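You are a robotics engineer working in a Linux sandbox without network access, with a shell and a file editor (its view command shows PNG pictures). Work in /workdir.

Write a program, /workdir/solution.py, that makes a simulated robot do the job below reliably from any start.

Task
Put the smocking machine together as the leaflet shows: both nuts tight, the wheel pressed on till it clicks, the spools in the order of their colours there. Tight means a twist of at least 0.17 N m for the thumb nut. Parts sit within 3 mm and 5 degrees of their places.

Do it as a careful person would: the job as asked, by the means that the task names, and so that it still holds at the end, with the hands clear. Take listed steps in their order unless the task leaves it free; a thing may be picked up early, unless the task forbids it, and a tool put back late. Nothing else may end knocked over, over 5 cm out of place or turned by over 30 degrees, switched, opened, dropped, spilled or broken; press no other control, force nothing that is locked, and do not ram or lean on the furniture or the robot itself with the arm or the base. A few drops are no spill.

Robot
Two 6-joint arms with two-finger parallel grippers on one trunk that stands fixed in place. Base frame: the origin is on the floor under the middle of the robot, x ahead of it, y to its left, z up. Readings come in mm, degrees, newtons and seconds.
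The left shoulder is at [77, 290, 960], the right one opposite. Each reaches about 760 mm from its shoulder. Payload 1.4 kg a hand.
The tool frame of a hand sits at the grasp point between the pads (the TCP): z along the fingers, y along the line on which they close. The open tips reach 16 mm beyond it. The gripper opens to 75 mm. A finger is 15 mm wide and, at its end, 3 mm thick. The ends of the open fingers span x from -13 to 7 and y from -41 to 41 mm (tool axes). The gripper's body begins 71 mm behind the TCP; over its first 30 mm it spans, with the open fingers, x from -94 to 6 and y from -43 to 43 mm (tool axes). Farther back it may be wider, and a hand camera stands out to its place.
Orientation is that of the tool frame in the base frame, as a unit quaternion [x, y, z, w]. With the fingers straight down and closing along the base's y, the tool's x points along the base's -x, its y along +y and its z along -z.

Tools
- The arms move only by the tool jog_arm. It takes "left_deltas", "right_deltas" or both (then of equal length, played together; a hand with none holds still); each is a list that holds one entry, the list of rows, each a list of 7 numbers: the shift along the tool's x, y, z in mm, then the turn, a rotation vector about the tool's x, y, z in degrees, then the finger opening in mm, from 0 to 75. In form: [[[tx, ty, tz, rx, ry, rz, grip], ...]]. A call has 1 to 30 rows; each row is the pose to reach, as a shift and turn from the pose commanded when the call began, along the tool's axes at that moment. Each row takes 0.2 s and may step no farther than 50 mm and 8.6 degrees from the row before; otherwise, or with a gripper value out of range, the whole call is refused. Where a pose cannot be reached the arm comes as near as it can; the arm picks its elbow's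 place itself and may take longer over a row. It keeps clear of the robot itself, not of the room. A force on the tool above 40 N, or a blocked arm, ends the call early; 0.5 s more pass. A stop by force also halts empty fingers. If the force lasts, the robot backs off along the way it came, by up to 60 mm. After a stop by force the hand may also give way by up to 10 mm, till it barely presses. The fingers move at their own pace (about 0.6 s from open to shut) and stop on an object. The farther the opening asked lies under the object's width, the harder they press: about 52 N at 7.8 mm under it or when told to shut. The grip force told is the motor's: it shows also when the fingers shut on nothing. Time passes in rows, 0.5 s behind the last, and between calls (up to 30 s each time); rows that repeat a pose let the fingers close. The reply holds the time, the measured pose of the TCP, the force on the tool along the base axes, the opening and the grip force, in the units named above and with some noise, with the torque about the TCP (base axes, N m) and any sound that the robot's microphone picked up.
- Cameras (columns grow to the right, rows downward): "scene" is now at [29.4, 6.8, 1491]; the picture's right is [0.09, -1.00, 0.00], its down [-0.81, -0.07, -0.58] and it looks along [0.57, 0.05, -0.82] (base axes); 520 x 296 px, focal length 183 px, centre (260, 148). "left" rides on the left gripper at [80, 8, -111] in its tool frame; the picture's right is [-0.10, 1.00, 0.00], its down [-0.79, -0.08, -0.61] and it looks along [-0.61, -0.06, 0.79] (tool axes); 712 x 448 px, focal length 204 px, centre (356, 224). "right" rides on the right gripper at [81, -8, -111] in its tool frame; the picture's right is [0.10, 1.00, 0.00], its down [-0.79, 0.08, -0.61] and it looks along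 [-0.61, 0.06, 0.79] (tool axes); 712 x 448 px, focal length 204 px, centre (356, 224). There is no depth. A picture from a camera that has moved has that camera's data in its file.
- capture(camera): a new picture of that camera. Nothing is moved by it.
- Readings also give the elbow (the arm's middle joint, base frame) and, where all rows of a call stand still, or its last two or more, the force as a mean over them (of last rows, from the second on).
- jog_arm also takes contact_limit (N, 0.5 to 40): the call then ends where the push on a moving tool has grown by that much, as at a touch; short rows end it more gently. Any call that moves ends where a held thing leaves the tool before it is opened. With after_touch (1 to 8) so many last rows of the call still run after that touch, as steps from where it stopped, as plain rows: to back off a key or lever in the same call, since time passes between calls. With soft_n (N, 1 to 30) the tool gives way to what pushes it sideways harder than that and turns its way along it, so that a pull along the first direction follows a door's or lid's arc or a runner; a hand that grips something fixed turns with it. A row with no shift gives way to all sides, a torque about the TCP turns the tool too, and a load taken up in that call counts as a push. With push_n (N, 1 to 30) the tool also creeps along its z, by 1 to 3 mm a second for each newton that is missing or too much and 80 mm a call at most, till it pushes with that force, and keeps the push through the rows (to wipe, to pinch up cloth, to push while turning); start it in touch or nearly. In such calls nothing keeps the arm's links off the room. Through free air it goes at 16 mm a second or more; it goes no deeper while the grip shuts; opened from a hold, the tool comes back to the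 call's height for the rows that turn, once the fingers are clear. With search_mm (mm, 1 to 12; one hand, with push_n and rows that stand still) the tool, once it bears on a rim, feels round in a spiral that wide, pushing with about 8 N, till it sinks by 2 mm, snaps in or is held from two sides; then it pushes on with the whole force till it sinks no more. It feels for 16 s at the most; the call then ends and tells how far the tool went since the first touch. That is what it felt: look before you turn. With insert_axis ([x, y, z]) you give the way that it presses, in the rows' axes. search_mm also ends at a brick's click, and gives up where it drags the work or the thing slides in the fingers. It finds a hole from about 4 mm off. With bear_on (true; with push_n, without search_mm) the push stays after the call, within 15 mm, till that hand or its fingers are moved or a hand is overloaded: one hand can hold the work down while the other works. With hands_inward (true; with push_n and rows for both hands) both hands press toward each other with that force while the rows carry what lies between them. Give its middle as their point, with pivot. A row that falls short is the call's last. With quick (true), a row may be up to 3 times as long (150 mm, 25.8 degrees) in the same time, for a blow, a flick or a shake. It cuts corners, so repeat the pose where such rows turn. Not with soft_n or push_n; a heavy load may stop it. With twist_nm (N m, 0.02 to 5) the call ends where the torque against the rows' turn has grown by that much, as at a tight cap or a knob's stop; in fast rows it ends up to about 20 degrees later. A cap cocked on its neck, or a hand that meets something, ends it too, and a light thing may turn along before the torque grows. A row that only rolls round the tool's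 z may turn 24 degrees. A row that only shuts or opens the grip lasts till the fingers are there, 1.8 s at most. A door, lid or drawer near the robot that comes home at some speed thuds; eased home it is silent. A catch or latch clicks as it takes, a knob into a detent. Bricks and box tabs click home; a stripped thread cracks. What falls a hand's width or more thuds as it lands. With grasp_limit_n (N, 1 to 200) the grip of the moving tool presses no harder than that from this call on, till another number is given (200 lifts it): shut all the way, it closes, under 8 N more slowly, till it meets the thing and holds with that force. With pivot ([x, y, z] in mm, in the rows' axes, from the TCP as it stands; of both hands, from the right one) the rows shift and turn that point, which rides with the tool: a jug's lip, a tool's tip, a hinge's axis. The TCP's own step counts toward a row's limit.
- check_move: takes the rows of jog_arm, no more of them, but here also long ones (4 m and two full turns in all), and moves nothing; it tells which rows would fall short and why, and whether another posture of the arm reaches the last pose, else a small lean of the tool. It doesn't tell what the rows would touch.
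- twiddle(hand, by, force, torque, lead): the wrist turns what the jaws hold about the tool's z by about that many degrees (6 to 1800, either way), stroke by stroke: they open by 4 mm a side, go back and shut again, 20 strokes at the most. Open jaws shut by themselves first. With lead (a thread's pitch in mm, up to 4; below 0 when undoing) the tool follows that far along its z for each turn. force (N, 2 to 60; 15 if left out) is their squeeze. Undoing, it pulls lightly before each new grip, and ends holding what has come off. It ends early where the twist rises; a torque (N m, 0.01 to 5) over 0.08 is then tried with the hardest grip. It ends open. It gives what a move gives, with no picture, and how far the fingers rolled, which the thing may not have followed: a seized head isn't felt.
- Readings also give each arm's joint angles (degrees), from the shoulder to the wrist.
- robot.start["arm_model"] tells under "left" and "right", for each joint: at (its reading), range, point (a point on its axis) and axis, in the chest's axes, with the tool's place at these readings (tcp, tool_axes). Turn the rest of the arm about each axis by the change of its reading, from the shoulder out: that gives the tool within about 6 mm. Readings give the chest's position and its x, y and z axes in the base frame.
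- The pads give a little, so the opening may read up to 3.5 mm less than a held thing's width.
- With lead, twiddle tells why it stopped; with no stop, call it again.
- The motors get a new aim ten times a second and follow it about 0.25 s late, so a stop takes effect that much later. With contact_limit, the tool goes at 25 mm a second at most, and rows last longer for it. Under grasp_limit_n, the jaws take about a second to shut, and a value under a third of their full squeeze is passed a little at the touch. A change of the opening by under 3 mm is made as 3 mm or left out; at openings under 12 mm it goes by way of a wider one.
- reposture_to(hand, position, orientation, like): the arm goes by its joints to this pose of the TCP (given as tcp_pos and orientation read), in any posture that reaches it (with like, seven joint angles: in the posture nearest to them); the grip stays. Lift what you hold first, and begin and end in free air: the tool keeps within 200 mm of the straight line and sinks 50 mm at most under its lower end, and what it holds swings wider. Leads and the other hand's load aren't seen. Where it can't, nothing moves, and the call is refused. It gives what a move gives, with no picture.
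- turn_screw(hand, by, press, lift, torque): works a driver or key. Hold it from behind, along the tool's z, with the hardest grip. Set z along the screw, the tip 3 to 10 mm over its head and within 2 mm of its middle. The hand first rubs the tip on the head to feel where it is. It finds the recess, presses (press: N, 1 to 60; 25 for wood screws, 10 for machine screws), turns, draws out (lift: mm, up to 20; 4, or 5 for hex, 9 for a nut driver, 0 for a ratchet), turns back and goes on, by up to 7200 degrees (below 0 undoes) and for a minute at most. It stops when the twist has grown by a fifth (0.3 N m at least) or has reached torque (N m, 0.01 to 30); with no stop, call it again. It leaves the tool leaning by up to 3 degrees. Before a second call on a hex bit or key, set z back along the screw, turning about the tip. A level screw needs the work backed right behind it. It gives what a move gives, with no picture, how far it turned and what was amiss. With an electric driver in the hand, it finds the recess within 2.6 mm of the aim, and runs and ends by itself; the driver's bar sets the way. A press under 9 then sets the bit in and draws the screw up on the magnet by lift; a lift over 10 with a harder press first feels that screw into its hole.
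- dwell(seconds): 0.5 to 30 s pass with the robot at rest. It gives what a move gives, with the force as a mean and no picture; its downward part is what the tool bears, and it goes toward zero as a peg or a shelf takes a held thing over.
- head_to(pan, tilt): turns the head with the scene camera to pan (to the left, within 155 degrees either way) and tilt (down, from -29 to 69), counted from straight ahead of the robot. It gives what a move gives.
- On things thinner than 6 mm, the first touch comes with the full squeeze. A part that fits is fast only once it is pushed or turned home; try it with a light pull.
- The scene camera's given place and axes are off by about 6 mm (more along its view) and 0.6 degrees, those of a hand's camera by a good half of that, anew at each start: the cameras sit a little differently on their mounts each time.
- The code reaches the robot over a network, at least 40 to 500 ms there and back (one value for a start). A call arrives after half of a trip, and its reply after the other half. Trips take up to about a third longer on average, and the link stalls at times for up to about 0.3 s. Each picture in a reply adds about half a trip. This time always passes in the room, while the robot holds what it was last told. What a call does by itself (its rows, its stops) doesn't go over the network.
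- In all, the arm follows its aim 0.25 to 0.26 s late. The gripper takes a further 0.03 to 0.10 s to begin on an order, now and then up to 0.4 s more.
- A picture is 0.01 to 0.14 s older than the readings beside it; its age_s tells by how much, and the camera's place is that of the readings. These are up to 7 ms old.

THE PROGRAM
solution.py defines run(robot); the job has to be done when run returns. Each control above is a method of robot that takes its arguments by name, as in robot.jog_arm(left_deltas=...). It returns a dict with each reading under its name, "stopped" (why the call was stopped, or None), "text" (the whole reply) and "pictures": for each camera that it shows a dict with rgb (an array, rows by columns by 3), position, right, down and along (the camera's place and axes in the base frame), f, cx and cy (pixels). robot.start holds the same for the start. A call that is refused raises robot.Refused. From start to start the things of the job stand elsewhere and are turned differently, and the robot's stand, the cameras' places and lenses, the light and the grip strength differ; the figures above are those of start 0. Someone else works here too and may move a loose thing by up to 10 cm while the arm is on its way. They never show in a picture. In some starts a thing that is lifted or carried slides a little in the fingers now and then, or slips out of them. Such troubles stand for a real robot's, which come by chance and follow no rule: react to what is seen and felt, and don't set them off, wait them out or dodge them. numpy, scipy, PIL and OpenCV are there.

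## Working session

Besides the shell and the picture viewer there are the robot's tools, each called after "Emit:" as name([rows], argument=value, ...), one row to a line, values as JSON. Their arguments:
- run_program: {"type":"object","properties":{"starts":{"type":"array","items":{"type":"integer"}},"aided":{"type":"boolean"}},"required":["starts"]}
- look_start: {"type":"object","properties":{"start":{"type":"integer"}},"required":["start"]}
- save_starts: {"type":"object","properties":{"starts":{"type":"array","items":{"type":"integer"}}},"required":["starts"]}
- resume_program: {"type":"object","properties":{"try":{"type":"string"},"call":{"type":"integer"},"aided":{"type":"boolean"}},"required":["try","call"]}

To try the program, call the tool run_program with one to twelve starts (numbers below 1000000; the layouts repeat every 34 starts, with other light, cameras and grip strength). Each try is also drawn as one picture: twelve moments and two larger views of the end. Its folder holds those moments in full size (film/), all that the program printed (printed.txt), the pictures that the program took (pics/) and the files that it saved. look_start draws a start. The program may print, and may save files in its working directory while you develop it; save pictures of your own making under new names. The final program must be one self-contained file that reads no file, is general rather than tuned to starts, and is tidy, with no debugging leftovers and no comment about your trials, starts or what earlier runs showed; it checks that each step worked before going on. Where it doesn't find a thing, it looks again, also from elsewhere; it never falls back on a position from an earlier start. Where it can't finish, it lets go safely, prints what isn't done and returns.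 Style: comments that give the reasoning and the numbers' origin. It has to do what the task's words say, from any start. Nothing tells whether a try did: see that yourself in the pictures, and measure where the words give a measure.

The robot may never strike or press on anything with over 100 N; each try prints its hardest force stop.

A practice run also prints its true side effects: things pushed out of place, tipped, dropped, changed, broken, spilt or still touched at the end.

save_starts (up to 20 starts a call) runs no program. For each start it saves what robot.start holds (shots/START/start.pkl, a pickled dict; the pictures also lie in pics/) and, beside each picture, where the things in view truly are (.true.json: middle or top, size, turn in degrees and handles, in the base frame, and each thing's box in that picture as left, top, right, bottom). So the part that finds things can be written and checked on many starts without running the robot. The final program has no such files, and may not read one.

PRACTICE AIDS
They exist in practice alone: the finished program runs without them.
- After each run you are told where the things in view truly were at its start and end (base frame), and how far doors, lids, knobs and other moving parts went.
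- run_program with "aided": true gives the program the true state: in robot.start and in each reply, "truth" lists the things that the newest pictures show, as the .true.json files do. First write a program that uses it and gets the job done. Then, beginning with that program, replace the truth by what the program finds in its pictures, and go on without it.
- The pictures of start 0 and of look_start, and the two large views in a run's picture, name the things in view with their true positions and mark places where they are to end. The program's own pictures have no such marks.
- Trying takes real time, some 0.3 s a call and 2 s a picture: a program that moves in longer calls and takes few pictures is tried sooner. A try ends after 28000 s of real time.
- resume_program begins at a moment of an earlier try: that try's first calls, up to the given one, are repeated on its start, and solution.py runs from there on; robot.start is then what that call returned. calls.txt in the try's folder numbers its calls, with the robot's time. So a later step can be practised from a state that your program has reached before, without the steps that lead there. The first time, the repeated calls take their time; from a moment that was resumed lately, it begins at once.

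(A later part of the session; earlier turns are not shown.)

```bash
cd /workdir; cat src/g_arm.py
```

```text
from f_hand import *
# ----------------------------------------------------------------------------
# An arm that learns its own errors from its camera and allows for its joints' softness and friction
# ----------------------------------------------------------------------------

# Measured on the arm, joint by joint. A link trails its motor's reading by the backlash (degrees, with a scatter) and by
# a share FLEX of the motor's own lag. In all, friction holds it some degrees behind its command, and a load bends it
# away at so many N m for each degree.
BACKLASH = np.array([0.07, 0.0, 0.0, 0.02, 0.07, 0.04])
BACKLASH_SCATTER = np.array([0.07, 0.04, 0.05, 0.1, 0.1, 0.1])
FLEX = np.array([0.28, 0.28, 0.2, 0.04, 0.04, 0.04])
FRICTION = np.array([0.08, 0.28, 0.13, 0.5, 0.45, 0.48])
STIFFNESS = np.array([5.0, 5.0, 5.4, 0.68, 0.18, 0.175])
# How far off the readings may be before any picture: the joints' zeros (degrees), the shoulder's place against the
# board and the fingers' against the wrist (mm and degrees each). They cover the "some millimetres and 2 to 6 degrees"
# of the robot's description and the error of the scene camera that finds the board.
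DOUBT = np.r_[0.5, 1.2, 0.8, 3.5, 1.5, 3.5, 18, 14, 7, 0.5, 1.2, 1.0, 1, 1, 1.5, 0.3, 0.3, 0.3, BACKLASH_SCATTER]
# What is allowed for when a picture does not fit: the board may have been pushed, or the posture is a new one.
JOLT = np.r_[np.full(6, 0.4), 5, 5, 2, 0, 0, 0.5, np.zeros(12)]
VIEW_HEIGHT = 872.0  # with the TCP at this height the fingertips pass 20 mm over the tallest part, found or not
ZEROS, STAND, FINGERS, SLACK = (slice(k, k + 6) for k in range(0, 24, 6))


class Trouble(Exception):
    """A step did not go as it should; the caller looks again and tries anew."""


def jog(aims, **options):
    """One call that commands joint angles row by row, given for one arm or both. Falling short is Trouble."""
    robot = next(iter(aims)).robot
    try:
        reply = robot.jog_arm(**{arm.name + "_deltas": arm.rows(rows) for arm, rows in aims.items()}, **options)
    except robot.Refused as refusal:
        raise Trouble("a move was refused: %s" % refusal) from None
    for why in [arm.moved(reply, rows[-1]) for arm, rows in aims.items()]:
        if why:
            raise Trouble(why)


class Arm:
    def __init__(self, robot, name):
        self.robot, self.name, self.side = robot, name, 1 if name == "left" else -1
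        self.site, self.world = np.eye(4), None
        self.error, self.covariance = np.zeros(24), np.diag(DOUBT ** 2)
        self.read(robot.start)
        self.q, self.play = self.motors.copy(), np.zeros(6)  # the links' angles, and the backlash that is taken up
        self.aim, self.opening = self.q.copy(), FULL_OPENING  # what is commanded
        self.mount = inv(forward(self.side, self.q)) @ View(robot.start["pictures"][name]).told
        self.thing = self.gripped = self.grasp = None  # what is held; its pose in the tool frame, as gripped and as seen last
        self.hold, self.held_width = None, 0.0  # the number of that grasp, and the opening that it gave
        self.load = 0.0  # N of its weight that the arm bears
        self.heard = ""  # the sounds during its calls
        self.free_moves = 0

    def read(self, reply):
        """Joint readings come in tenths of a degree, which is 0.8 mm at the tool; the tool's reading sharpens them."""
        q = np.delete(np.array(reply[self.name + "_joint angles"], float), 2)
        told = pose(reply[self.name + "_tcp_pos"], Rotation.from_quat(reply[self.name + "_orientation"]).as_matrix())
        J, W = jacobian(self.side, q), belief(0.1, 0.07)
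        self.motors = q + np.linalg.solve(J.T @ W @ J + np.eye(6) / 0.04 ** 2, J.T @ W @ gap(told, forward(self.side, q)))
        self.width = reply[self.name + "_gripper_width"]
        self.force = np.array(reply.get(self.name + "_mean force", reply[self.name + "_force"]), float)
        self.moment = np.array(reply[self.name + "_moment"], float)

    # Where the hand truly is

    def frames(self, error):
        at = pose(shoulder(self.side))
        return nudge(self.site @ at, error[STAND]) @ inv(at), nudge(np.eye(4), error[FINGERS])

    def tool(self, q=None, error=None):
        """The tool's true pose in the board's frame at the joint angles q."""
        q, error = self.q if q is None else q, self.error if error is None else error
        stand, fingers = self.frames(error)
        return stand @ forward(self.side, q + error[ZEROS] + error[SLACK]) @ fingers

    def joints(self, T):
        """The joint angles at which the tool truly is at T (one pose or many)."""
        stand, fingers = self.frames(self.error)
        q = backward(self.side, inv(stand) @ T @ inv(fingers))
        return q - self.error[ZEROS] - self.error[SLACK]

    def camera_slopes(self, error):
        camera = self.tool(error=error) @ self.mount
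        return camera, np.array([gap(self.tool(error=error + 0.01 * e) @ self.mount, camera) / 0.01 for e in np.eye(24)]).T

    def picture(self):
        view = View(self.robot.capture(camera=self.name)["pictures"][self.name])
        stand = inv(self.tool() @ self.mount) @ self.frames(self.error)[0]
        view.riders = [(hand_screen(self.width), inv(self.mount)), (beam_screen(), stand)]
        return view

    def look(self):
        """Takes a picture, locates its camera by the board, then the machine's base, which lies loose, and then the
        camera again by both. From that it learns its errors (an iterated Kalman filter)."""
        view, world = self.picture(), self.world
        prior, J = self.camera_slopes(self.error)
        unmodelled, others = belief(0.15, 0.04), [t.body for t in world.loose()]
        if self.thing:
            others.append((self.thing.kind.shape, self.tool() @ self.grasp))
        tries = []
        for covariance in (self.covariance, self.covariance + np.diag(JOLT ** 2)):
            information = np.linalg.inv(J @ covariance @ J.T + np.linalg.inv(unmodelled))
            tries.append((locate_camera(view, [world.board], prior, information, others + world.machine()), information, covariance))
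            if tries[0][0].share > 0.72:
                break
        fit, information, covariance = tries[-1] if tries[-1][0].share > 1.1 * tries[0][0].share else tries[0]
        view.T, view.located = fit.T, fit.share > 0.5 and fit.found > 150
        note = "%.2f %d" % (fit.share, fit.found)  # DEV
        view.base_seen = view.located and follow_base(view, world, others)
        if view.base_seen:
            fit = fit_camera([(view, [world.board] + world.machine())], fit.T, prior, information, others, (1.5, 1, 0.8))
        if view.located:
            H = fit.information - information
            H -= H @ np.linalg.solve(H + unmodelled, H)
            error, known = self.error, np.linalg.inv(covariance)
            for _ in range(2):
                camera, J = self.camera_slopes(error)
                error = error + np.linalg.solve(known + J.T @ H @ J, J.T @ H @ gap(fit.T, camera) + known @ (self.error - error))
            self.error, self.covariance = error, np.linalg.inv(known + J.T @ H @ J)
        view.T = fit.T if view.located else prior
        self.robot.looked(self, view)  # DEV
        trace("look", self.name, note, "%.2f %d" % (fit.share, fit.found), gap(fit.T, prior))  # DEV
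        return view

    def find_mount(self):
        """The camera may sit several millimetres off its given place, most along its view. The fingers' outlines at
        three openings tell where it is. False if they are not clear."""
        sights = []
        for opening in (FULL_OPENING, 50.0, 25.0):
            self.set_fingers(opening)
            view = self.picture()
            view.riders = []
            sights.append((view, [(finger_outlines(self.width), np.eye(4))]))
        information = belief((2.5, 2.5, 6), 0.35, self.mount)
        starts = [self.mount @ pose(shift) for shift in itertools.product((-3, 3), (0,), (-9, 0, 9))]
        fit = max((fit_camera(sights, T, self.mount, information, spreads=(6, 4, 2.5, 1.5, 1, 0.8)) for T in starts), key=lambda f: f.found)
        trace("mount", self.name, "%.2f" % fit.share, gap(fit.T, self.mount))  # DEV
        self.set_fingers(FULL_OPENING)
        if fit.share > 0.6:
            self.mount = fit.T
        return fit.share > 0.6

    # Moving

    def slopes(self, q, at=0 * Z):
        """The Jacobian in the board's axes for the point `at` of the tool frame."""
        return np.kron(np.eye(2), self.site[:3, :3]) @ jacobian(self.side, q, forward(self.side, q)[:3, :3] @ at)

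    def give(self, q, force, torque=0 * Z, at=0 * Z):
        """How far the command must lie beyond the joints q for the tool to exert this force (N) and torque (N m)."""
        return self.slopes(q, at).T @ np.r_[np.degrees(force) / 1000, torque] / STIFFNESS

    def neutral(self, q):
        """The command under which the joints would rest at q if they had no friction."""
        return q + self.give(q, Z * self.load)

    def rows(self, aims):
        back = inv(forward(self.side, self.aim))
        steps = [back @ forward(self.side, aim) for aim in aims]
        return [[np.r_[T[:3, 3], rotvec(T), self.opening].tolist() for T in steps]]

    def moved(self, reply, aim):
        """Takes note of a call that commanded `aim` last. Returns why it fell short, if it did."""
        before = self.motors
        self.read(reply)
        self.heard += " " + str(reply.get("heard") or "")
        why = reply["stopped"] or next((str(v) for k, v in reply.items() if k.startswith(self.name + " hand out of reach")), None)
        self.aim = np.array(self.motors if why else aim)  # after a stop the robot commands the pose that it has got to
        self.free_moves *= not why
        self.play = np.clip(self.play + self.motors - before, -BACKLASH, BACKLASH)
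        self.q = self.motors - self.play - FLEX * (self.aim - self.motors)
        # What the pictures told of the backlash's scatter fades as the joints move.
        kept = np.r_[np.ones(18), 0.9 * np.exp(-np.abs(self.motors - before) / 0.5)]
        self.error = self.error * kept
        self.covariance = self.covariance * np.outer(kept, kept) + np.diag((1 - kept ** 2) * DOUBT ** 2)
        return why

    def send(self, aims, opening=None, **options):
        self.opening = self.opening if opening is None else float(opening)
        jog({self: aims}, **options)

    def commands(self, path):
        """Commands that make the joints follow the path: each leads its joint by its friction. Also returns how
        far each joint goes on its last way."""
        held, aims, run = self.q.copy(), [], np.zeros(6)
        for q in path:
            moving = (np.abs(q - held) > 0.15 * FRICTION) | ((q - held) * run > 0)
            step = np.where(moving, q - held, 0)
            run = np.where(step * run < 0, step, run + step)
            held = held + step
            aims.append(self.neutral(held) + FRICTION * np.sign(run))
        return aims, run

    def follow(self, path, pace=40.0, opening=None):
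        """Goes along a path of joint angles, easing in and out, at `pace` mm a row at most. Returns how far each
        joint went on its last way."""
        path = np.vstack([self.q, path])
        poses = [forward(self.side, q) for q in path]
        steps = np.array([gap(b, a) for a, b in zip(poses, poses[1:])])
        length = np.maximum(np.linalg.norm(steps[:, :3], axis=1), np.linalg.norm(steps[:, 3:], axis=1) * 40 / 6) / pace
        length = np.r_[0, np.cumsum(length + 1e-6)]
        ends = np.linspace(0, length[-1], int(length[-1] / 17) + 2)
        for start, end in zip(ends, ends[1:]):
            count = int(1.5 * (end - start)) + 3
            t = np.arange(1, count + 1) / count
            along = start + (end - start) * t * t * (3 - 2 * t)
            aims, run = self.commands(np.array([np.interp(along, length, joint) for joint in path.T]).T)
            self.send(aims + aims[-1:], opening)
        return run

    def line(self, T):
        """Joint angles along the straight way from here to the pose T."""
        start = self.tool()
        step = gap(T, start)
        count = int(max(norm(step[:3]) / 4, norm(step[3:]) / 2)) + 1
        path = self.joints(np.array([nudge(start, step * k / count) for k in range(1, count + 1)]))
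        if spare(path, OVERRUN).min() < min(0, spare(self.q, OVERRUN) - 2):
            raise Trouble("the %s arm does not reach there" % self.name)
        return path

    def slide(self, T, pace=8.0, opening=None):
        self.follow(self.line(T), pace, opening)

    def nearly(self, T, at, slack=0.4):
        """Joint angles that bring the tool's point `at` exactly where the pose T has it. The wrist's joints stick
        and then jump by some 0.4 degrees, so they stay as they are if they are that near; the others make up for it."""
        q = self.joints(T)
        q[3:] = np.where(np.abs(q - self.q) < slack, self.q, q)[3:]
        for _ in range(2):
            q[:3] += np.linalg.solve(self.slopes(q, at)[:3, :3], apply(T, at) - apply(self.tool(q), at))
        return q

    def steer(self, T, at=TIP_MIDDLE):
        self.follow([self.nearly(T, at)], 4.0)

    def settle(self, T, tolerance, at=TIP_MIDDLE):
        """Each move scatters anew by a millimetre or two, so this steers until the point `at` is near enough to its
        place in the pose T, getting less strict as it goes on. What two misses have in common is no scatter: either
        the command is not what it is thought to be, or the hand meets something."""
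        before, allowed = 0 * Z, 0 * Z
        for tries in range(9):
            miss = apply(self.tool(), at) - apply(T, at)
            trace("  miss", miss)  # DEV
            if norm(miss) < tolerance * (1 + tries / 6):
                return
            if miss @ before > 5 and norm(allowed) < 10:
                allowed = allowed + (miss + before) / 3
                self.aim[:3] += np.linalg.solve(self.slopes(self.q, at)[:3, :3], (miss + before) / 3)
            before = miss
            self.steer(T, at)
        if norm(apply(self.tool(), at) - apply(T, at)) > tolerance + 3:
            self.free_moves = 0
            raise Trouble("the %s hand does not get to its place" % self.name)

    def set_fingers(self, opening, **options):
        self.send([self.aim] * 3, opening, **options)

    def ease(self):
        """Rows that take the command back to where the joints are, so that the tool presses on nothing."""
        aim = self.neutral(self.q)
        return list(np.linspace(self.aim, aim, 2 + int(np.abs(aim - self.aim).max() / 3))[1:]) + [aim]

    # Travelling

    def raised(self, q, height):
        """Joint angles on the way straight up from q, as far as the joints allow."""
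        poses = np.array([shifted(self.tool(q), Z * h) for h in np.linspace(0, height, int(height / 8) + 2)])
        path = self.joints(poses)
        path[:, 1] -= 0.5 * np.maximum(JOINT_RANGE[2, 0] - path[:, 2], 0)  # a bent elbow lowers the hand
        path = path.clip(*JOINT_RANGE.T)
        path[0] = q
        return path

    def room(self, relief, path, opening, wider):
        """The least spare height of the hand, and of what it holds, along a path."""
        poses = np.array([self.tool(q) for q in path])
        room = HAND_CLOUD.clearance(relief, poses, opening, wider=wider).min()
        if self.thing:
            room = min(room, relief.clearance(apply(poses @ self.grasp, self.thing.kind.cloud), wider).min())
        return room

    def travel(self, goal, opening=None):
        """Goes up, across and down to the joint angles `goal`, no higher than it takes to pass well over all
        things: a part that slips out then does not fall far."""
        relief, widest = self.world.relief(), max(self.opening, opening or 0) if not self.thing else self.width
        low, high = (self.tool(q)[2, 3] for q in (self.q, goal))
        for level in max(min(low, high), VIEW_HEIGHT if self.world.lost() else 0) + np.arange(0, 300, 12):
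            up, down = self.raised(self.q, max(level - low, 0)), self.raised(goal, max(level - high, 0))[::-1]
            across = np.linspace(up[-1], down[0], int(np.abs(down[0] - up[-1]).max() / 1.2) + 2)
            if self.room(relief, across, widest, 12) > 10 and body_room(across).min() > min(*body_room(across[[0, -1]]), 15) - 3:
                break
        else:
            raise Trouble("the %s arm finds no free way" % self.name)
        if opening not in (None, self.opening) and level > low + 3:  # down here the fingers may have no room to move
            self.follow(up)
            up = up[-1:]
        run = self.follow(np.vstack([up, across, down]), 24.0 if self.thing else 40.0, opening)
        self.learn_command(run)

    def learn_command(self, run):
        """Rows count from the commanded pose, which no reading tells. But a joint that has run on in free air trails
        its command by just its friction, so the mean of what is left over is the error of self.aim."""
        more = self.aim - self.neutral(self.q) - FRICTION * np.sign(run)
        self.free_moves += 1
        self.aim = self.aim - np.where(np.abs(run) > 2 * FRICTION + 0.5, more.clip(-2, 2), 0) / min(self.free_moves + 0.5, 16)

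    def park(self):
        """Goes high up in front of its own shoulder, out of the other arm's way and of the scene camera's view."""
        goal = backward(self.side, pointing((330, 400 * self.side, 950), 0, 0))
        if not self.world:
            self.learn_command(self.follow(np.linspace(self.q, goal, 10)))
        elif np.abs(self.q - goal).max() > 8:
            self.travel(goal)
```

```bash
cd /tmp; export OMP_NUM_THREADS=1; timeout 500 python -u /workdir/dev/mock.py 31 3 0.02 2>&1 | tail -15
```

```text
right thumb nut: force
right thumb nut: the right thumb nut is not seen on its stud
fitted: right thumb nut
fitted: left thumb nut
fitted: hand wheel
spool 1 from the left: the spool is not where it was
fitted: spool 1 from the left
spool 2 from the left: force
spool 2 from the left: the spool is not where it was
fitted: spool 2 from the left
fitted: spool 3 from the left
fitted: spool 4 from the left
fitted: spool 5 from the left
the machine is put together
calls 1101 145s
```

Emit:
run_program(starts=[340,341,342,343,344,345,346,347,348,349,350,351], aided=false)

```text
start 340: the program ran to its end; ended at 2101 s after 825 calls; force stops 0; side effects: none; picture: runs/037_start340/film.png
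truly, at the start (base frame, mm): slotted cheek middle [560.0, 185.0, 793.0], turned -90.0 degrees; bearing block middle [504.0, 254.0, 756.0], turned 25.0 degrees; top strap middle [343.0, -80.0, 753.0], turned 135.0 degrees; slotted cheek middle [560.0, 115.0, 793.0], turned -90.0 degrees; bearing block middle [422.0, 226.0, 756.0], turned 157.0 degrees; top strap middle [398.0, -201.0, 753.0], turned -159.0 degrees; drive roller middle [510.0, -360.0, 767.0], turned 180.0 degrees; top roller middle [580.0, -350.0, 767.0], turned 180.0 degrees; gathering spool middle [388.0, 75.0, 764.0], turned -25.0 degrees; gathering spool middle [475.0, 334.0, 751.0], turned -8.0 degrees; gathering spool middle [576.0, 40.0, 764.0], turned 97.0 degrees; gathering spool middle [351.0, 222.0, 764.0], turned 149.0 degrees; gathering spool middle [561.0, 240.0, 764.0], turned -17.0 degrees; thumb nut middle [469.0, -250.0, 756.0], turned -95.0 degrees; thumb nut middle [365.0, -371.0, 756.0], turned -153.0 degrees; hand wheel middle [386.0, -420.0, 773.0], turned 180.0 degrees
truly, at the end (base frame, mm): slotted cheek middle [535.0, -14.0, 795.0], turned -90.0 degrees; bearing block middle [535.0, -13.0, 800.0], turned 90.0 degrees; top strap middle [535.0, -14.0, 824.0], turned 90.0 degrees; slotted cheek middle [536.0, -184.0, 795.0], turned -90.0 degrees; bearing block middle [536.0, -183.0, 800.0], turned 90.0 degrees; top strap middle [536.0, -184.0, 824.0], turned -90.0 degrees; drive roller middle [535.0, -108.0, 787.0], turned 0.0 degrees; top roller middle [536.0, -99.0, 813.0], turned 0.0 degrees; gathering spool middle [463.0, -19.0, 780.0], turned -115.0 degrees; gathering spool middle [463.0, -58.0, 780.0], turned -39.0 degrees; gathering spool middle [463.0, -99.0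, 780.0], turned 94.0 degrees; gathering spool middle [463.0, -139.0, 780.0], turned 69.0 degrees; gathering spool middle [464.0, -180.0, 780.0], turned -97.0 degrees; thumb nut middle [552.0, -184.0, 836.0], turned -157.0 degrees; thumb nut middle [551.0, -14.0, 836.0], turned -106.0 degrees; hand wheel middle [536.0, -209.0, 787.0], turned -180.0 degrees
fitted: right cheek
fitted: left cheek
fitted: drive roller
fitted: right bearing block
fitted: left bearing block
fitted: top roller
fitted: right top strap
fitted: left top strap
fitted: right thumb nut
fitted: left thumb nut
fitted: hand wheel
fitted: spool 1 from the left
fitted: spool 2 from the left
fitted: spool 3 from the left
fitted: spool 4 from the left
fitted: spool 5 from the left
the machine is put together

start 341: the program ran to its end; ended at 2359 s after 906 calls; force stops 0; side effects: none; picture: runs/037_start341/film.png
truly, at the start (base frame, mm): slotted cheek middle [510.0, 285.0, 793.0], turned -90.0 degrees; bearing block middle [435.0, 275.0, 756.0], turned 103.0 degrees; top strap middle [298.0, 40.0, 753.0], turned 103.0 degrees; slotted cheek middle [510.0, 215.0, 793.0], turned -90.0 degrees; bearing block middle [330.0, 470.0, 747.0], turned 126.0 degrees; top strap middle [353.0, -104.0, 753.0], turned 147.0 degrees; drive roller middle [460.0, -260.0, 767.0], turned 180.0 degrees; top roller middle [530.0, -250.0, 767.0], turned 180.0 degrees; gathering spool middle [330.0, 200.0, 764.0], turned -90.0 degrees; gathering spool middle [400.0, 427.0, 755.0], turned 174.0 degrees; gathering spool middle [444.0, 171.0, 764.0], turned 173.0 degrees; gathering spool middle [458.0, 391.0, 764.0], turned -108.0 degrees; gathering spool middle [308.0, 292.0, 764.0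], turned -147.0 degrees; thumb nut middle [347.0, -198.0, 756.0], turned 102.0 degrees; thumb nut middle [262.0, -271.0, 751.0], turned 63.0 degrees; hand wheel middle [336.0, -320.0, 773.0], turned 180.0 degrees
truly, at the end (base frame, mm): slotted cheek middle [485.0, 85.0, 795.0], turned -91.0 degrees; bearing block middle [484.0, -86.0, 800.0], turned 90.0 degrees; top strap middle [486.0, 85.0, 824.0], turned 89.0 degrees; slotted cheek middle [484.0, -85.0, 795.0], turned -90.0 degrees; bearing block middle [485.0, 85.0, 800.0], turned 89.0 degrees; top strap middle [484.0, -85.0, 824.0], turned 89.0 degrees; drive roller middle [485.0, -10.0, 787.0], turned 0.0 degrees; top roller middle [485.0, -1.0, 813.0], turned 0.0 degrees; gathering spool middle [414.0, 80.0, 780.0], turned 90.0 degrees; gathering spool middle [413.0, 41.0, 780.0], turned -8.0 degrees; gathering spool middle [413.0, 1.0, 780.0], turned -97.0 degrees; gathering spool middle [413.0, -40.0, 780.0], turned -66.0 degrees; gathering spool middle [412.0, -79.0, 780.0], turned 102.0 degrees; thumb nut middle [501.0, -85.0, 836.0], turned 18.0 degrees; thumb nut middle [502.0, 85.0, 836.0], turned -153.0 degrees; hand wheel middle [484.0, -111.0, 787.0], turned 0.0 degrees
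fitted: right cheek
fitted: left cheek
fitted: drive roller
fitted: right bearing block
fitted: left bearing block
fitted: top roller
fitted: right top strap
fitted: left top strap
fitted: right thumb nut
left thumb nut: the left arm does not reach there
left thumb nut: the right hand does not get to its place
left thumb nut: stopped in row 5 (right hand): the held thing left the tool; the commanded pose is now the measured one
left thumb nut: row 1 (row 1: the arm can't take that pose from this posture; short by 0.0 mm and 3.0 degrees)
fitted: left thumb nut
fitted: hand wheel
fitted: spool 1 from the left
spool 2 from the left: the spool is not where it was
fitted: spool 2 from the left
fitted: spool 3 from the left
fitted: spool 4 from the left
fitted: spool 5 from the left
the machine is put together

start 342: the program ran to its end; ended at 2344 s after 959 calls; force stops 0; side effects: none; picture: runs/037_start342/film.png
truly, at the start (base frame, mm): slotted cheek middle [610.0, 285.0, 793.0], turned -90.0 degrees; bearing block middle [545.0, 328.0, 756.0], turned 47.0 degrees; top strap middle [376.0, 326.0, 753.0], turned -58.0 degrees; slotted cheek middle [610.0, 215.0, 793.0], turned -90.0 degrees; bearing block middle [448.0, 389.0, 756.0], turned 112.0 degrees; top strap middle [631.0, 131.0, 753.0], turned 110.0 degrees; drive roller middle [560.0, -260.0, 767.0], turned 180.0 degrees; top roller middle [630.0, -250.0, 767.0], turned 180.0 degrees; gathering spool middle [475.0, 135.0, 764.0], turned 88.0 degrees; gathering spool middle [472.0, 248.0, 764.0], turned -20.0 degrees; gathering spool middle [558.0, 129.0, 764.0], turned -116.0 degrees; gathering spool middle [533.0, 376.0, 764.0], turned 95.0 degrees; gathering spool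 middle [491.0, 362.0, 764.0], turned -61.0 degrees; thumb nut middle [447.0, -118.0, 756.0], turned -69.0 degrees; thumb nut middle [390.0, -392.0, 756.0], turned -175.0 degrees; hand wheel middle [436.0, -320.0, 773.0], turned 180.0 degrees
truly, at the end (base frame, mm): slotted cheek middle [587.0, 84.0, 795.0], turned -90.0 degrees; bearing block middle [586.0, -86.0, 800.0], turned 90.0 degrees; top strap middle [587.0, 84.0, 824.0], turned -90.0 degrees; slotted cheek middle [586.0, -86.0, 795.0], turned -90.0 degrees; bearing block middle [587.0, 84.0, 800.0], turned 90.0 degrees; top strap middle [586.0, -86.0, 824.0], turned 90.0 degrees; drive roller middle [586.0, -11.0, 787.0], turned -1.0 degrees; top roller middle [587.0, -2.0, 813.0], turned 179.0 degrees; gathering spool middle [514.0, 80.0, 780.0], turned -23.0 degrees; gathering spool middle [514.0, 40.0, 780.0], turned 26.0 degrees; gathering spool middle [514.0, 1.0, 780.0], turned -121.0 degrees; gathering spool middle [514.0, -40.0, 780.0], turned 115.0 degrees; gathering spool middle [513.0, -80.0, 780.0], turned -173.0 degrees; thumb nut middle [602.0, -86.0, 836.0], turned -110.0 degrees; thumb nut middle [604.0, 84.0, 836.0], turned -167.0 degrees; hand wheel middle [585.0, -111.0, 787.0], turned -1.0 degrees
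fitted: right cheek
fitted: left cheek
fitted: drive roller
fitted: right bearing block
fitted: left bearing block
fitted: top roller
fitted: right top strap
fitted: left top strap
right thumb nut: stopped in row 8 (right hand): the held thing left the tool; the commanded pose is now the measured one
right thumb nut: the thumb nut is not where it was
fitted: right thumb nut
fitted: left thumb nut
fitted: hand wheel
fitted: spool 1 from the left
spool 2 from the left: the spool is not where it was
fitted: spool 2 from the left
fitted: spool 3 from the left
fitted: spool 4 from the left
fitted: spool 5 from the left
the machine is put together

start 343: the program ran to its end; ended at 2138 s after 863 calls; force stops 0; side effects: none; picture: runs/037_start343/film.png
truly, at the start (base frame, mm): slotted cheek middle [560.0, 235.0, 793.0], turned -90.0 degrees; bearing block middle [483.0, 358.0, 752.0], turned -178.0 degrees; top strap middle [342.0, -46.0, 753.0], turned 104.0 degrees; slotted cheek middle [560.0, 165.0, 793.0], turned -90.0 degrees; bearing block middle [358.0, 384.0, 747.0], turned -150.0 degrees; top strap middle [465.0, 86.0, 753.0], turned -54.0 degrees; drive roller middle [510.0, -310.0, 767.0], turned 180.0 degrees; top roller middle [580.0, -300.0, 767.0], turned 180.0 degrees; gathering spool middle [404.0, -143.0, 764.0], turned 65.0 degrees; gathering spool middle [501.0, 223.0, 764.0], turned 179.0 degrees; gathering spool middle [528.0, 101.0, 764.0], turned -129.0 degrees; gathering spool middle [436.0, 252.0, 764.0], turned -113.0 degrees; gathering spool middle [379.0, 266.0, 764.0], turned 8.0 degrees; thumb nut middle [447.0, -247.0, 756.0], turned 12.0 degrees; thumb nut middle [344.0, -176.0, 756.0], turned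 -150.0 degrees; hand wheel middle [386.0, -370.0, 773.0], turned 180.0 degrees
truly, at the end (base frame, mm): slotted cheek middle [536.0, 35.0, 795.0], turned -90.0 degrees; top strap middle [536.0, -136.0, 824.0], turned 90.0 degrees; slotted cheek middle [536.0, -135.0, 795.0], turned -90.0 degrees; bearing block middle [536.0, 35.0, 800.0], turned -90.0 degrees; top strap middle [536.0, 35.0, 824.0], turned -90.0 degrees; drive roller middle [536.0, -60.0, 787.0], turned 0.0 degrees; top roller middle [535.0, -50.0, 813.0], turned 0.0 degrees; gathering spool middle [463.0, 30.0, 780.0], turned 15.0 degrees; gathering spool middle [463.0, -9.0, 780.0], turned 96.0 degrees; gathering spool middle [463.0, -49.0, 780.0], turned -158.0 degrees; gathering spool middle [464.0, -89.0, 780.0], turned -173.0 degrees; gathering spool middle [463.0, -129.0, 780.0], turned -104.0 degrees; thumb nut middle [552.0, -135.0, 836.0], turned 53.0 degrees; thumb nut middle [552.0, 35.0, 836.0], turned -151.0 degrees; hand wheel middle [536.0, -160.0, 787.0], turned 180.0 degrees; smocking machine base middle [511.0, -50.0, 768.0], turned -90.0 degrees
fitted: right cheek
fitted: left cheek
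fitted: drive roller
right bearing block: things have moved about the bearing block
fitted: right bearing block
fitted: left bearing block
fitted: top roller
fitted: right top strap
fitted: left top strap
right thumb nut: stopped in row 10 (right hand): the held thing left the tool; the commanded pose is now the measured one
fitted: right thumb nut
fitted: left thumb nut
fitted: hand wheel
fitted: spool 1 from the left
fitted: spool 2 from the left
fitted: spool 3 from the left
fitted: spool 4 from the left
fitted: spool 5 from the left
the machine is put together

start 344: the program ran to its end; ended at 2074 s after 893 calls; force stops 0; side effects: none; picture: runs/037_start344/film.png
truly, at the start (base frame, mm): slotted cheek middle [560.0, 185.0, 793.0], turned -90.0 degrees; bearing block middle [357.0, 290.0, 756.0], turned -54.0 degrees; top strap middle [330.0, 158.0, 753.0], turned -13.0 degrees; slotted cheek middle [560.0, 115.0, 793.0], turned -90.0 degrees; bearing block middle [365.0, 247.0, 756.0], turned 163.0 degrees; top strap middle [451.0, 41.0, 753.0], turned -73.0 degrees; drive roller middle [510.0, -360.0, 767.0], turned 180.0 degrees; top roller middle [580.0, -350.0, 767.0], turned 180.0 degrees; gathering spool middle [377.0, 36.0, 764.0], turned -20.0 degrees; gathering spool middle [490.0, 331.0, 751.0], turned -1.0 degrees; gathering spool middle [587.0, 64.0, 764.0], turned 154.0 degrees; gathering spool middle [489.0, 202.0, 764.0], turned -89.0 degrees; gathering spool middle [380.0, 150.0, 764.0], turned -90.0 degrees; thumb nut middle [401.0, -237.0, 756.0], turned -176.0 degrees; thumb nut middle [625.0, -343.0, 756.0], turned 66.0 degrees; hand wheel middle [386.0, -420.0, 773.0], turned 180.0 degrees
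truly, at the end (base frame, mm): slotted cheek middle [536.0, -14.0, 795.0], turned -90.0 degrees; bearing block middle [536.0, -14.0, 800.0], turned -90.0 degrees; top strap middle [537.0, -14.0, 824.0], turned -90.0 degrees; slotted cheek middle [537.0, -184.0, 795.0], turned -90.0 degrees; top strap middle [536.0, -184.0, 824.0], turned -91.0 degrees; drive roller middle [536.0, -110.0, 787.0], turned 0.0 degrees; top roller middle [537.0, -99.0, 813.0], turned 0.0 degrees; gathering spool middle [464.0, -20.0, 780.0], turned 51.0 degrees; gathering spool middle [464.0, -59.0, 780.0], turned 179.0 degrees; gathering spool middle [465.0, -99.0, 780.0], turned 144.0 degrees; gathering spool middle [464.0, -140.0, 780.0], turned -177.0 degrees; gathering spool middle [464.0, -180.0, 780.0], turned -91.0 degrees; thumb nut middle [553.0, -184.0, 836.0], turned 147.0 degrees; thumb nut middle [553.0, -14.0, 836.0], turned 65.0 degrees; hand wheel middle [536.0, -210.0, 787.0], turned -180.0 degrees; smocking parts board middle [480.0, -100.0, 753.0], turned -90.0 degrees
fitted: right cheek
fitted: left cheek
fitted: drive roller
fitted: right bearing block
left bearing block: the bearing block does not go in
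fitted: left bearing block
fitted: top roller
fitted: right top strap
fitted: left top strap
fitted: right thumb nut
fitted: left thumb nut
fitted: hand wheel
fitted: spool 1 from the left
fitted: spool 2 from the left
fitted: spool 3 from the left
fitted: spool 4 from the left
fitted: spool 5 from the left
the machine is put together

start 345: the program ran to its end; ended at 2281 s after 935 calls; force stops 0; side effects: none; picture: runs/037_start345/film.png
truly, at the start (base frame, mm): slotted cheek middle [460.0, 285.0, 793.0], turned -90.0 degrees; bearing block middle [391.0, 482.0, 747.0], turned -169.0 degrees; top strap middle [228.0, 280.0, 753.0], turned 115.0 degrees; slotted cheek middle [460.0, 215.0, 793.0], turned -90.0 degrees; bearing block middle [382.0, 428.0, 747.0], turned -91.0 degrees; top strap middle [392.0, 151.0, 753.0], turned 19.0 degrees; drive roller middle [410.0, -260.0, 767.0], turned 180.0 degrees; top roller middle [480.0, -250.0, 767.0], turned 180.0 degrees; gathering spool middle [487.0, 130.0, 764.0], turned 111.0 degrees; gathering spool middle [324.0, 288.0, 764.0], turned 104.0 degrees; gathering spool middle [334.0, 142.0, 764.0], turned -57.0 degrees; gathering spool middle [357.0, 350.0, 764.0], turned -79.0 degrees; gathering spool middle [443.0, 357.0, 764.0], turned 107.0 degrees; thumb nut middle [357.0, -157.0, 756.0], turned 102.0 degrees; thumb nut middle [221.0, -21.0, 756.0], turned -161.0 degrees; hand wheel middle [287.0, -320.0, 773.0], turned 180.0 degrees
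truly, at the end (base frame, mm): slotted cheek middle [435.0, 85.0, 795.0], turned -90.0 degrees; bearing block middle [436.0, 86.0, 800.0], turned 90.0 degrees; top strap middle [435.0, 85.0, 824.0], turned 90.0 degrees; slotted cheek middle [435.0, -85.0, 795.0], turned -90.0 degrees; bearing block middle [435.0, -84.0, 800.0], turned -90.0 degrees; top strap middle [435.0, -84.0, 824.0], turned 90.0 degrees; drive roller middle [435.0, -9.0, 787.0], turned 180.0 degrees; top roller middle [435.0, 0.0, 813.0], turned 180.0 degrees; gathering spool middle [363.0, 80.0, 780.0], turned -40.0 degrees; gathering spool middle [363.0, 41.0, 780.0], turned -115.0 degrees; gathering spool middle [364.0, 0.0, 780.0], turned 105.0 degrees; gathering spool middle [363.0, -39.0, 780.0], turned -107.0 degrees; gathering spool middle [363.0, -80.0, 780.0], turned -23.0 degrees; thumb nut middle [452.0, -85.0, 836.0], turned 121.0 degrees; thumb nut middle [452.0, 85.0, 836.0], turned 75.0 degrees; hand wheel middle [435.0, -110.0, 787.0], turned 180.0 degrees
fitted: right cheek
fitted: left cheek
fitted: drive roller
right bearing block: the bearing block does not go in
fitted: right bearing block
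fitted: left bearing block
fitted: top roller
fitted: right top strap
left top strap: things have moved about the top strap
left top strap: the top strap is not where it was
left top strap: things have moved about the top strap
left top strap: things have moved about the top strap
left top strap: the top strap is not where it was
fitted: left top strap
fitted: right thumb nut
fitted: left thumb nut
fitted: hand wheel
fitted: spool 1 from the left
fitted: spool 2 from the left
fitted: spool 3 from the left
fitted: spool 4 from the left
fitted: spool 5 from the left
the machine is put together

start 346: the program ran to its end; ended at 2384 s after 900 calls; force stops 0; side effects: none; picture: runs/037_start346/film.png
truly, at the start (base frame, mm): slotted cheek middle [510.0, 235.0, 793.0], turned -90.0 degrees; bearing block middle [515.0, 372.0, 747.0], turned 74.0 degrees; top strap middle [311.0, -11.0, 753.0], turned 151.0 degrees; slotted cheek middle [510.0, 165.0, 793.0], turned -90.0 degrees; bearing block middle [486.0, 320.0, 756.0], turned 2.0 degrees; top strap middle [410.0, 110.0, 753.0], turned -90.0 degrees; drive roller middle [460.0, -310.0, 767.0], turned 180.0 degrees; top roller middle [530.0, -300.0, 767.0], turned 180.0 degrees; gathering spool middle [330.0, 150.0, 764.0], turned -90.0 degrees; gathering spool middle [362.0, 303.0, 764.0], turned -113.0 degrees; gathering spool middle [475.0, 108.0, 764.0], turned 123.0 degrees; gathering spool middle [376.0, 378.0, 751.0], turned -175.0 degrees; gathering spool middle [364.0, 406.0, 755.0], turned -111.0 degrees; thumb nut middle [355.0, -114.0, 756.0], turned 168.0 degrees; thumb nut middle [292.0, -71.0, 756.0], turned 113.0 degrees; hand wheel middle [336.0, -370.0, 773.0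], turned 180.0 degrees
truly, at the end (base frame, mm): slotted cheek middle [486.0, 34.0, 795.0], turned -90.0 degrees; bearing block middle [485.0, 34.0, 800.0], turned 90.0 degrees; top strap middle [485.0, -136.0, 824.0], turned 91.0 degrees; slotted cheek middle [485.0, -136.0, 795.0], turned -90.0 degrees; bearing block middle [485.0, -136.0, 800.0], turned 90.0 degrees; top strap middle [486.0, 34.0, 824.0], turned -90.0 degrees; drive roller middle [485.0, -61.0, 787.0], turned 180.0 degrees; top roller middle [486.0, -50.0, 813.0], turned 180.0 degrees; gathering spool middle [414.0, 30.0, 780.0], turned 84.0 degrees; gathering spool middle [414.0, -10.0, 780.0], turned 37.0 degrees; gathering spool middle [413.0, -50.0, 780.0], turned -173.0 degrees; gathering spool middle [413.0, -90.0, 780.0], turned -144.0 degrees; gathering spool middle [413.0, -130.0, 780.0], turned 160.0 degrees; thumb nut middle [502.0, -136.0, 836.0], turned 82.0 degrees; thumb nut middle [502.0, 34.0, 836.0], turned 131.0 degrees; hand wheel middle [485.0, -162.0, 787.0], turned 180.0 degrees
fitted: right cheek
fitted: left cheek
fitted: drive roller
right bearing block: things have moved about the bearing block
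fitted: right bearing block
left bearing block: the bearing block does not go in
fitted: left bearing block
fitted: top roller
fitted: right top strap
fitted: left top strap
fitted: right thumb nut
fitted: left thumb nut
fitted: hand wheel
fitted: spool 1 from the left
fitted: spool 2 from the left
fitted: spool 3 from the left
spool 4 from the left: row 1 (row 1: the arm can't take that pose from this posture; short by 0.0 mm and 3.0 degrees)
fitted: spool 4 from the left
fitted: spool 5 from the left
the machine is put together

start 347: the program ran to its end; ended at 2007 s after 803 calls; force stops 0; side effects: none; picture: runs/037_start347/film.png
truly, at the start (base frame, mm): slotted cheek middle [510.0, 185.0, 793.0], turned -90.0 degrees; bearing block middle [389.0, 179.0, 756.0], turned -164.0 degrees; top strap middle [255.0, 134.0, 744.0], turned -17.0 degrees; slotted cheek middle [510.0, 115.0, 793.0], turned -90.0 degrees; bearing block middle [510.0, 270.0, 756.0], turned 30.0 degrees; top strap middle [373.0, 61.0, 753.0], turned -20.0 degrees; drive roller middle [460.0, -360.0, 767.0], turned 180.0 degrees; top roller middle [530.0, -350.0, 767.0], turned 180.0 degrees; gathering spool middle [510.0, 34.0, 764.0], turned 101.0 degrees; gathering spool middle [384.0, 280.0, 764.0], turned 41.0 degrees; gathering spool middle [330.0, 50.0, 764.0], turned -90.0 degrees; gathering spool middle [306.0, 203.0, 764.0], turned -90.0 degrees; gathering spool middle [410.0, 222.0, 764.0], turned -76.0 degrees; thumb nut middle [360.0, -255.0, 756.0], turned -135.0 degrees; thumb nut middle [313.0, -181.0, 756.0], turned -173.0 degrees; hand wheel middle [336.0, -420.0, 773.0], turned 180.0 degrees
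truly, at the end (base frame, mm): slotted cheek middle [486.0, -15.0, 795.0], turned -90.0 degrees; bearing block middle [486.0, -186.0, 800.0], turned 90.0 degrees; top strap middle [486.0, -15.0, 824.0], turned -90.0 degrees; slotted cheek middle [486.0, -185.0, 795.0], turned -90.0 degrees; bearing block middle [486.0, -15.0, 800.0], turned 90.0 degrees; top strap middle [486.0, -185.0, 824.0], turned -90.0 degrees; drive roller middle [486.0, -111.0, 787.0], turned 180.0 degrees; top roller middle [486.0, -101.0, 813.0], turned 180.0 degrees; gathering spool middle [414.0, -19.0, 780.0], turned 80.0 degrees; gathering spool middle [413.0, -59.0, 780.0], turned -88.0 degrees; gathering spool middle [413.0, -99.0, 780.0], turned 169.0 degrees; gathering spool middle [413.0, -140.0, 780.0], turned -37.0 degrees; gathering spool middle [413.0, -180.0, 780.0], turned -156.0 degrees; thumb nut middle [502.0, -185.0, 836.0], turned 97.0 degrees; thumb nut middle [502.0, -15.0, 836.0], turned 128.0 degrees; hand wheel middle [486.0, -211.0, 787.0], turned 180.0 degrees
fitted: right cheek
fitted: left cheek
fitted: drive roller
fitted: right bearing block
left bearing block: the bearing block does not go in
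fitted: left bearing block
fitted: top roller
fitted: right top strap
fitted: left top strap
fitted: right thumb nut
fitted: left thumb nut
fitted: hand wheel
fitted: spool 1 from the left
fitted: spool 2 from the left
fitted: spool 3 from the left
fitted: spool 4 from the left
fitted: spool 5 from the left
the machine is put together

start 348: the program ran to its end; ended at 2118 s after 866 calls; force stops 0; side effects: none; picture: runs/037_start348/film.png
truly, at the start (base frame, mm): slotted cheek middle [510.0, 335.0, 793.0], turned -90.0 degrees; bearing block middle [439.0, 366.0, 756.0], turned 2.0 degrees; top strap middle [299.0, 105.0, 753.0], turned -146.0 degrees; slotted cheek middle [510.0, 265.0, 793.0], turned -90.0 degrees; bearing block middle [366.0, 342.0, 756.0], turned 149.0 degrees; top strap middle [350.0, -8.0, 753.0], turned -76.0 degrees; drive roller middle [460.0, -210.0, 767.0], turned 180.0 degrees; top roller middle [530.0, -200.0, 767.0], turned 180.0 degrees; gathering spool middle [521.0, 185.0, 764.0], turned -35.0 degrees; gathering spool middle [450.0, 418.0, 764.0], turned -69.0 degrees; gathering spool middle [330.0, 200.0, 764.0], turned -90.0 degrees; gathering spool middle [304.0, 336.0, 764.0], turned -63.0 degrees; gathering spool middle [389.0, 443.0, 764.0], turned -116.0 degrees; thumb nut middle [358.0, -92.0, 756.0], turned -81.0 degrees; thumb nut middle [262.0, -296.0, 751.0], turned 117.0 degrees; hand wheel middle [336.0, -270.0, 773.0], turned 180.0 degrees
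truly, at the end (base frame, mm): slotted cheek middle [485.0, 135.0, 795.0], turned -90.0 degrees; bearing block middle [485.0, 135.0, 800.0], turned -90.0 degrees; top strap middle [485.0, 135.0, 824.0], turned -90.0 degrees; slotted cheek middle [484.0, -35.0, 795.0], turned -90.0 degrees; bearing block middle [484.0, -36.0, 800.0], turned 90.0 degrees; top strap middle [484.0, -35.0, 824.0], turned -90.0 degrees; drive roller middle [484.0, 41.0, 787.0], turned 0.0 degrees; top roller middle [485.0, 49.0, 813.0], turned 0.0 degrees; gathering spool middle [414.0, 130.0, 780.0], turned 169.0 degrees; gathering spool middle [413.0, 91.0, 780.0], turned 60.0 degrees; gathering spool middle [412.0, 51.0, 780.0], turned 170.0 degrees; gathering spool middle [412.0, 11.0, 780.0], turned 135.0 degrees; gathering spool middle [412.0, -29.0, 780.0], turned 143.0 degrees; thumb nut middle [500.0, -36.0, 836.0], turned -131.0 degrees; thumb nut middle [501.0, 135.0, 836.0], turned 156.0 degrees; hand wheel middle [484.0, -60.0, 787.0], turned 180.0 degrees
fitted: right cheek
fitted: left cheek
fitted: drive roller
fitted: right bearing block
fitted: left bearing block
fitted: top roller
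fitted: right top strap
left top strap: the top strap does not go in
fitted: left top strap
fitted: right thumb nut
fitted: left thumb nut
fitted: hand wheel
fitted: spool 1 from the left
fitted: spool 2 from the left
fitted: spool 3 from the left
fitted: spool 4 from the left
fitted: spool 5 from the left
the machine is put together

start 349: the program ran to its end; ended at 1927 s after 770 calls; force stops 0; side effects: none; picture: runs/037_start349/film.png
truly, at the start (base frame, mm): slotted cheek middle [510.0, 285.0, 793.0], turned -90.0 degrees; bearing block middle [494.0, 389.0, 756.0], turned -121.0 degrees; top strap middle [248.0, 354.0, 744.0], turned 180.0 degrees; slotted cheek middle [510.0, 215.0, 793.0], turned -90.0 degrees; bearing block middle [376.0, 450.0, 747.0], turned -41.0 degrees; top strap middle [437.0, 198.0, 753.0], turned -25.0 degrees; drive roller middle [460.0, -260.0, 767.0], turned 180.0 degrees; top roller middle [530.0, -250.0, 767.0], turned 180.0 degrees; gathering spool middle [334.0, 174.0, 764.0], turned 83.0 degrees; gathering spool middle [445.0, 274.0, 764.0], turned 145.0 degrees; gathering spool middle [539.0, 128.0, 764.0], turned -87.0 degrees; gathering spool middle [402.0, 350.0, 764.0], turned -64.0 degrees; gathering spool middle [307.0, 303.0, 764.0], turned 141.0 degrees; thumb nut middle [321.0, -58.0, 756.0], turned -61.0 degrees; thumb nut middle [300.0, -230.0, 756.0], turned -94.0 degrees; hand wheel middle [336.0, -320.0, 773.0], turned 180.0 degrees
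truly, at the end (base frame, mm): slotted cheek middle [485.0, 85.0, 795.0], turned -90.0 degrees; bearing block middle [484.0, -84.0, 800.0], turned -90.0 degrees; top strap middle [485.0, 85.0, 824.0], turned 90.0 degrees; slotted cheek middle [485.0, -85.0, 795.0], turned -90.0 degrees; bearing block middle [485.0, 86.0, 800.0], turned -90.0 degrees; top strap middle [485.0, -85.0, 824.0], turned -90.0 degrees; drive roller middle [484.0, -10.0, 787.0], turned 0.0 degrees; top roller middle [485.0, 0.0, 813.0], turned 0.0 degrees; gathering spool middle [414.0, 81.0, 780.0], turned -108.0 degrees; gathering spool middle [413.0, 41.0, 780.0], turned -75.0 degrees; gathering spool middle [413.0, 1.0, 780.0], turned 119.0 degrees; gathering spool middle [413.0, -39.0, 780.0], turned 59.0 degrees; gathering spool middle [412.0, -79.0, 780.0], turned 23.0 degrees; thumb nut middle [501.0, -85.0, 836.0], turned -102.0 degrees; thumb nut middle [501.0, 85.0, 836.0], turned 5.0 degrees; hand wheel middle [484.0, -110.0, 787.0], turned 180.0 degrees
fitted: right cheek
fitted: left cheek
fitted: drive roller
fitted: right bearing block
fitted: left bearing block
fitted: top roller
fitted: right top strap
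fitted: left top strap
fitted: right thumb nut
fitted: left thumb nut
fitted: hand wheel
fitted: spool 1 from the left
fitted: spool 2 from the left
fitted: spool 3 from the left
fitted: spool 4 from the left
fitted: spool 5 from the left
the machine is put together

start 350: the program ran to its end; ended at 2149 s after 839 calls; force stops 0; side effects: none; picture: runs/037_start350/film.png
truly, at the start (base frame, mm): slotted cheek middle [460.0, 235.0, 793.0], turned -90.0 degrees; bearing block middle [441.0, 360.0, 751.0], turned -80.0 degrees; top strap middle [191.0, -7.0, 744.0], turned -10.0 degrees; slotted cheek middle [460.0, 165.0, 793.0], turned -90.0 degrees; bearing block middle [386.0, 208.0, 756.0], turned 76.0 degrees; top strap middle [371.0, -210.0, 753.0], turned 169.0 degrees; drive roller middle [410.0, -310.0, 767.0], turned 180.0 degrees; top roller middle [480.0, -300.0, 767.0], turned 180.0 degrees; gathering spool middle [404.0, 118.0, 764.0], turned -129.0 degrees; gathering spool middle [375.0, 377.0, 755.0], turned 92.0 degrees; gathering spool middle [285.0, -108.0, 764.0], turned -7.0 degrees; gathering spool middle [270.0, 345.0, 764.0], turned -2.0 degrees; gathering spool middle [324.0, 431.0, 755.0], turned -43.0 degrees; thumb nut middle [318.0, -253.0, 756.0], turned 5.0 degrees; thumb nut middle [234.0, -115.0, 756.0], turned 36.0 degrees; hand wheel middle [286.0, -370.0, 773.0], turned 180.0 degrees
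truly, at the end (base frame, mm): slotted cheek middle [435.0, 35.0, 795.0], turned -90.0 degrees; bearing block middle [435.0, 36.0, 800.0], turned -90.0 degrees; top strap middle [435.0, 35.0, 824.0], turned 90.0 degrees; slotted cheek middle [435.0, -135.0, 795.0], turned -90.0 degrees; bearing block middle [435.0, -135.0, 800.0], turned 90.0 degrees; top strap middle [435.0, -135.0, 824.0], turned 90.0 degrees; drive roller middle [435.0, -61.0, 787.0], turned 179.0 degrees; top roller middle [435.0, -51.0, 813.0], turned 0.0 degrees; gathering spool middle [364.0, 30.0, 780.0], turned 122.0 degrees; gathering spool middle [363.0, -9.0, 780.0], turned -6.0 degrees; gathering spool middle [363.0, -51.0, 780.0], turned 62.0 degrees; gathering spool middle [363.0, -89.0, 780.0], turned -143.0 degrees; gathering spool middle [362.0, -129.0, 780.0], turned -143.0 degrees; thumb nut middle [451.0, -135.0, 836.0], turned 9.0 degrees; thumb nut middle [452.0, 35.0, 836.0], turned 132.0 degrees; hand wheel middle [435.0, -161.0, 787.0], turned 180.0 degrees
fitted: right cheek
fitted: left cheek
fitted: drive roller
fitted: right bearing block
left bearing block: things have moved about the bearing block
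fitted: left bearing block
fitted: top roller
fitted: right top strap
fitted: left top strap
fitted: right thumb nut
fitted: left thumb nut
fitted: hand wheel
fitted: spool 1 from the left
fitted: spool 2 from the left
fitted: spool 3 from the left
fitted: spool 4 from the left
fitted: spool 5 from the left
the machine is put together

start 351: the program ran to its end; ended at 1051 s after 510 calls; force stops 0; side effects: none; picture: runs/037_start351/film.png
truly, at the start (base frame, mm): slotted cheek middle [510.0, 285.0, 793.0], turned -90.0 degrees; bearing block middle [422.0, 475.0, 747.0], turned 132.0 degrees; top strap middle [295.0, -33.0, 753.0], turned 97.0 degrees; slotted cheek middle [510.0, 215.0, 793.0], turned -90.0 degrees; bearing block middle [369.0, 295.0, 756.0], turned 151.0 degrees; top strap middle [466.0, 143.0, 753.0], turned -13.0 degrees; drive roller middle [460.0, -260.0, 767.0], turned 180.0 degrees; top roller middle [530.0, -250.0, 767.0], turned 180.0 degrees; gathering spool middle [447.0, 207.0, 764.0], turned 149.0 degrees; gathering spool middle [347.0, 421.0, 751.0], turned -2.0 degrees; gathering spool middle [376.0, 208.0, 764.0], turned 2.0 degrees; gathering spool middle [411.0, 366.0, 764.0], turned -41.0 degrees; gathering spool middle [310.0, 271.0, 764.0], turned 77.0 degrees; thumb nut middle [332.0, -72.0, 756.0], turned 18.0 degrees; thumb nut middle [277.0, -140.0, 756.0], turned -29.0 degrees; hand wheel middle [337.0, -320.0, 773.0], turned 180.0 degrees
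truly, at the end (base frame, mm): slotted cheek middle [485.0, 85.0, 795.0], turned -90.0 degrees; bearing block middle [485.0, 86.0, 800.0], turned 90.0 degrees; top strap middle [556.0, -55.0, 756.0], turned 94.0 degrees; slotted cheek middle [487.0, -86.0, 795.0], turned -90.0 degrees; bearing block middle [487.0, -86.0, 800.0], turned -90.0 degrees; top strap middle [466.0, 143.0, 753.0], turned -13.0 degrees; drive roller middle [486.0, -10.0, 787.0], turned 1.0 degrees; top roller middle [486.0, 0.0, 813.0], turned 1.0 degrees; gathering spool middle [447.0, 207.0, 764.0], turned 150.0 degrees; gathering spool middle [347.0, 421.0, 751.0], turned -2.0 degrees; gathering spool middle [376.0, 208.0, 764.0], turned 2.0 degrees; gathering spool middle [411.0, 366.0, 764.0], turned -41.0 degrees; gathering spool middle [310.0, 271.0, 764.0], turned 77.0 degrees; thumb nut middle [332.0, -72.0, 756.0], turned 18.0 degrees; thumb nut middle [277.0, -140.0, 756.0], turned -28.0 degrees; hand wheel middle [337.0, -320.0, 773.0], turned 180.0 degrees
fitted: right cheek
fitted: left cheek
fitted: drive roller
right bearing block: the bearing block does not go in
right bearing block: the bearing block jams
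fitted: right bearing block
left bearing block: the bearing block is not where it was
fitted: left bearing block
fitted: top roller
right top strap: the right arm does not reach there
right top strap: the right arm does not reach there
right top strap: the right arm does not reach there
right top strap: the right arm does not reach there
right top strap: the right arm does not reach there
right top strap: the right arm does not reach there
right top strap: the right arm does not reach there
right top strap: the right arm does not reach there
giving up: the right arm does not reach there
while leaving: the right arm does not reach there
while leaving: the right arm does not reach there
while leaving: the right arm does not reach there
not done: right top strap, left top strap, right thumb nut, left thumb nut, hand wheel, spool 1 from the left, spool 2 from the left, spool 3 from the left, spool 4 from the left, spool 5 from the left
```

```bash
cd /workdir; ls runs/037_start351 runs/037_start351/film; ls runs/037_start351/pics | tail -8; wc -l runs/037_start351/calls.txt; tail -32 runs/037_start351/calls.txt | cut -c1-330
```

```text
runs/037_start351:
calls.txt
film
film.png
pics
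printed.txt
solution.py

runs/037_start351/film:
00_0s.png
01_23s.png
02_66s.png
03_147s.png
04_191s.png
05_246s.png
06_345s.png
07_428s.png
08_535s.png
09_664s.png
10_920s.png
11_1051s.png
538_right.json
538_right.png
541_right.json
541_right.png
543_right.json
543_right.png
545_right.json
545_right.png
510 runs/037_start351/calls.txt
479 994.0 s jog_arm
480 994.1 s capture
481 999.5 s jog_arm
482 999.6 s capture
483 1002.1 s jog_arm
484 1002.2 s capture
485 1007.6 s jog_arm
486 1007.7 s capture
487 1010.7 s jog_arm
488 1010.8 s capture
489 1016.2 s jog_arm
490 1016.5 s capture
491 1018.7 s jog_arm
492 1018.9 s capture
493 1024.2 s jog_arm
494 1024.4 s capture
495 1026.9 s jog_arm
496 1027.1 s capture
497 1032.7 s jog_arm
498 1032.8 s capture
499 1034.5 s jog_arm
500 1035.5 s jog_arm
501 1036.6 s jog_arm
502 1037.7 s jog_arm
503 1038.7 s jog_arm
504 1039.8 s jog_arm
505 1040.8 s jog_arm
506 1041.9 s jog_arm
507 1043.0 s jog_arm
508 1044.4 s jog_arm
509 1045.9 s jog_arm
510 1050.6 s jog_arm
```

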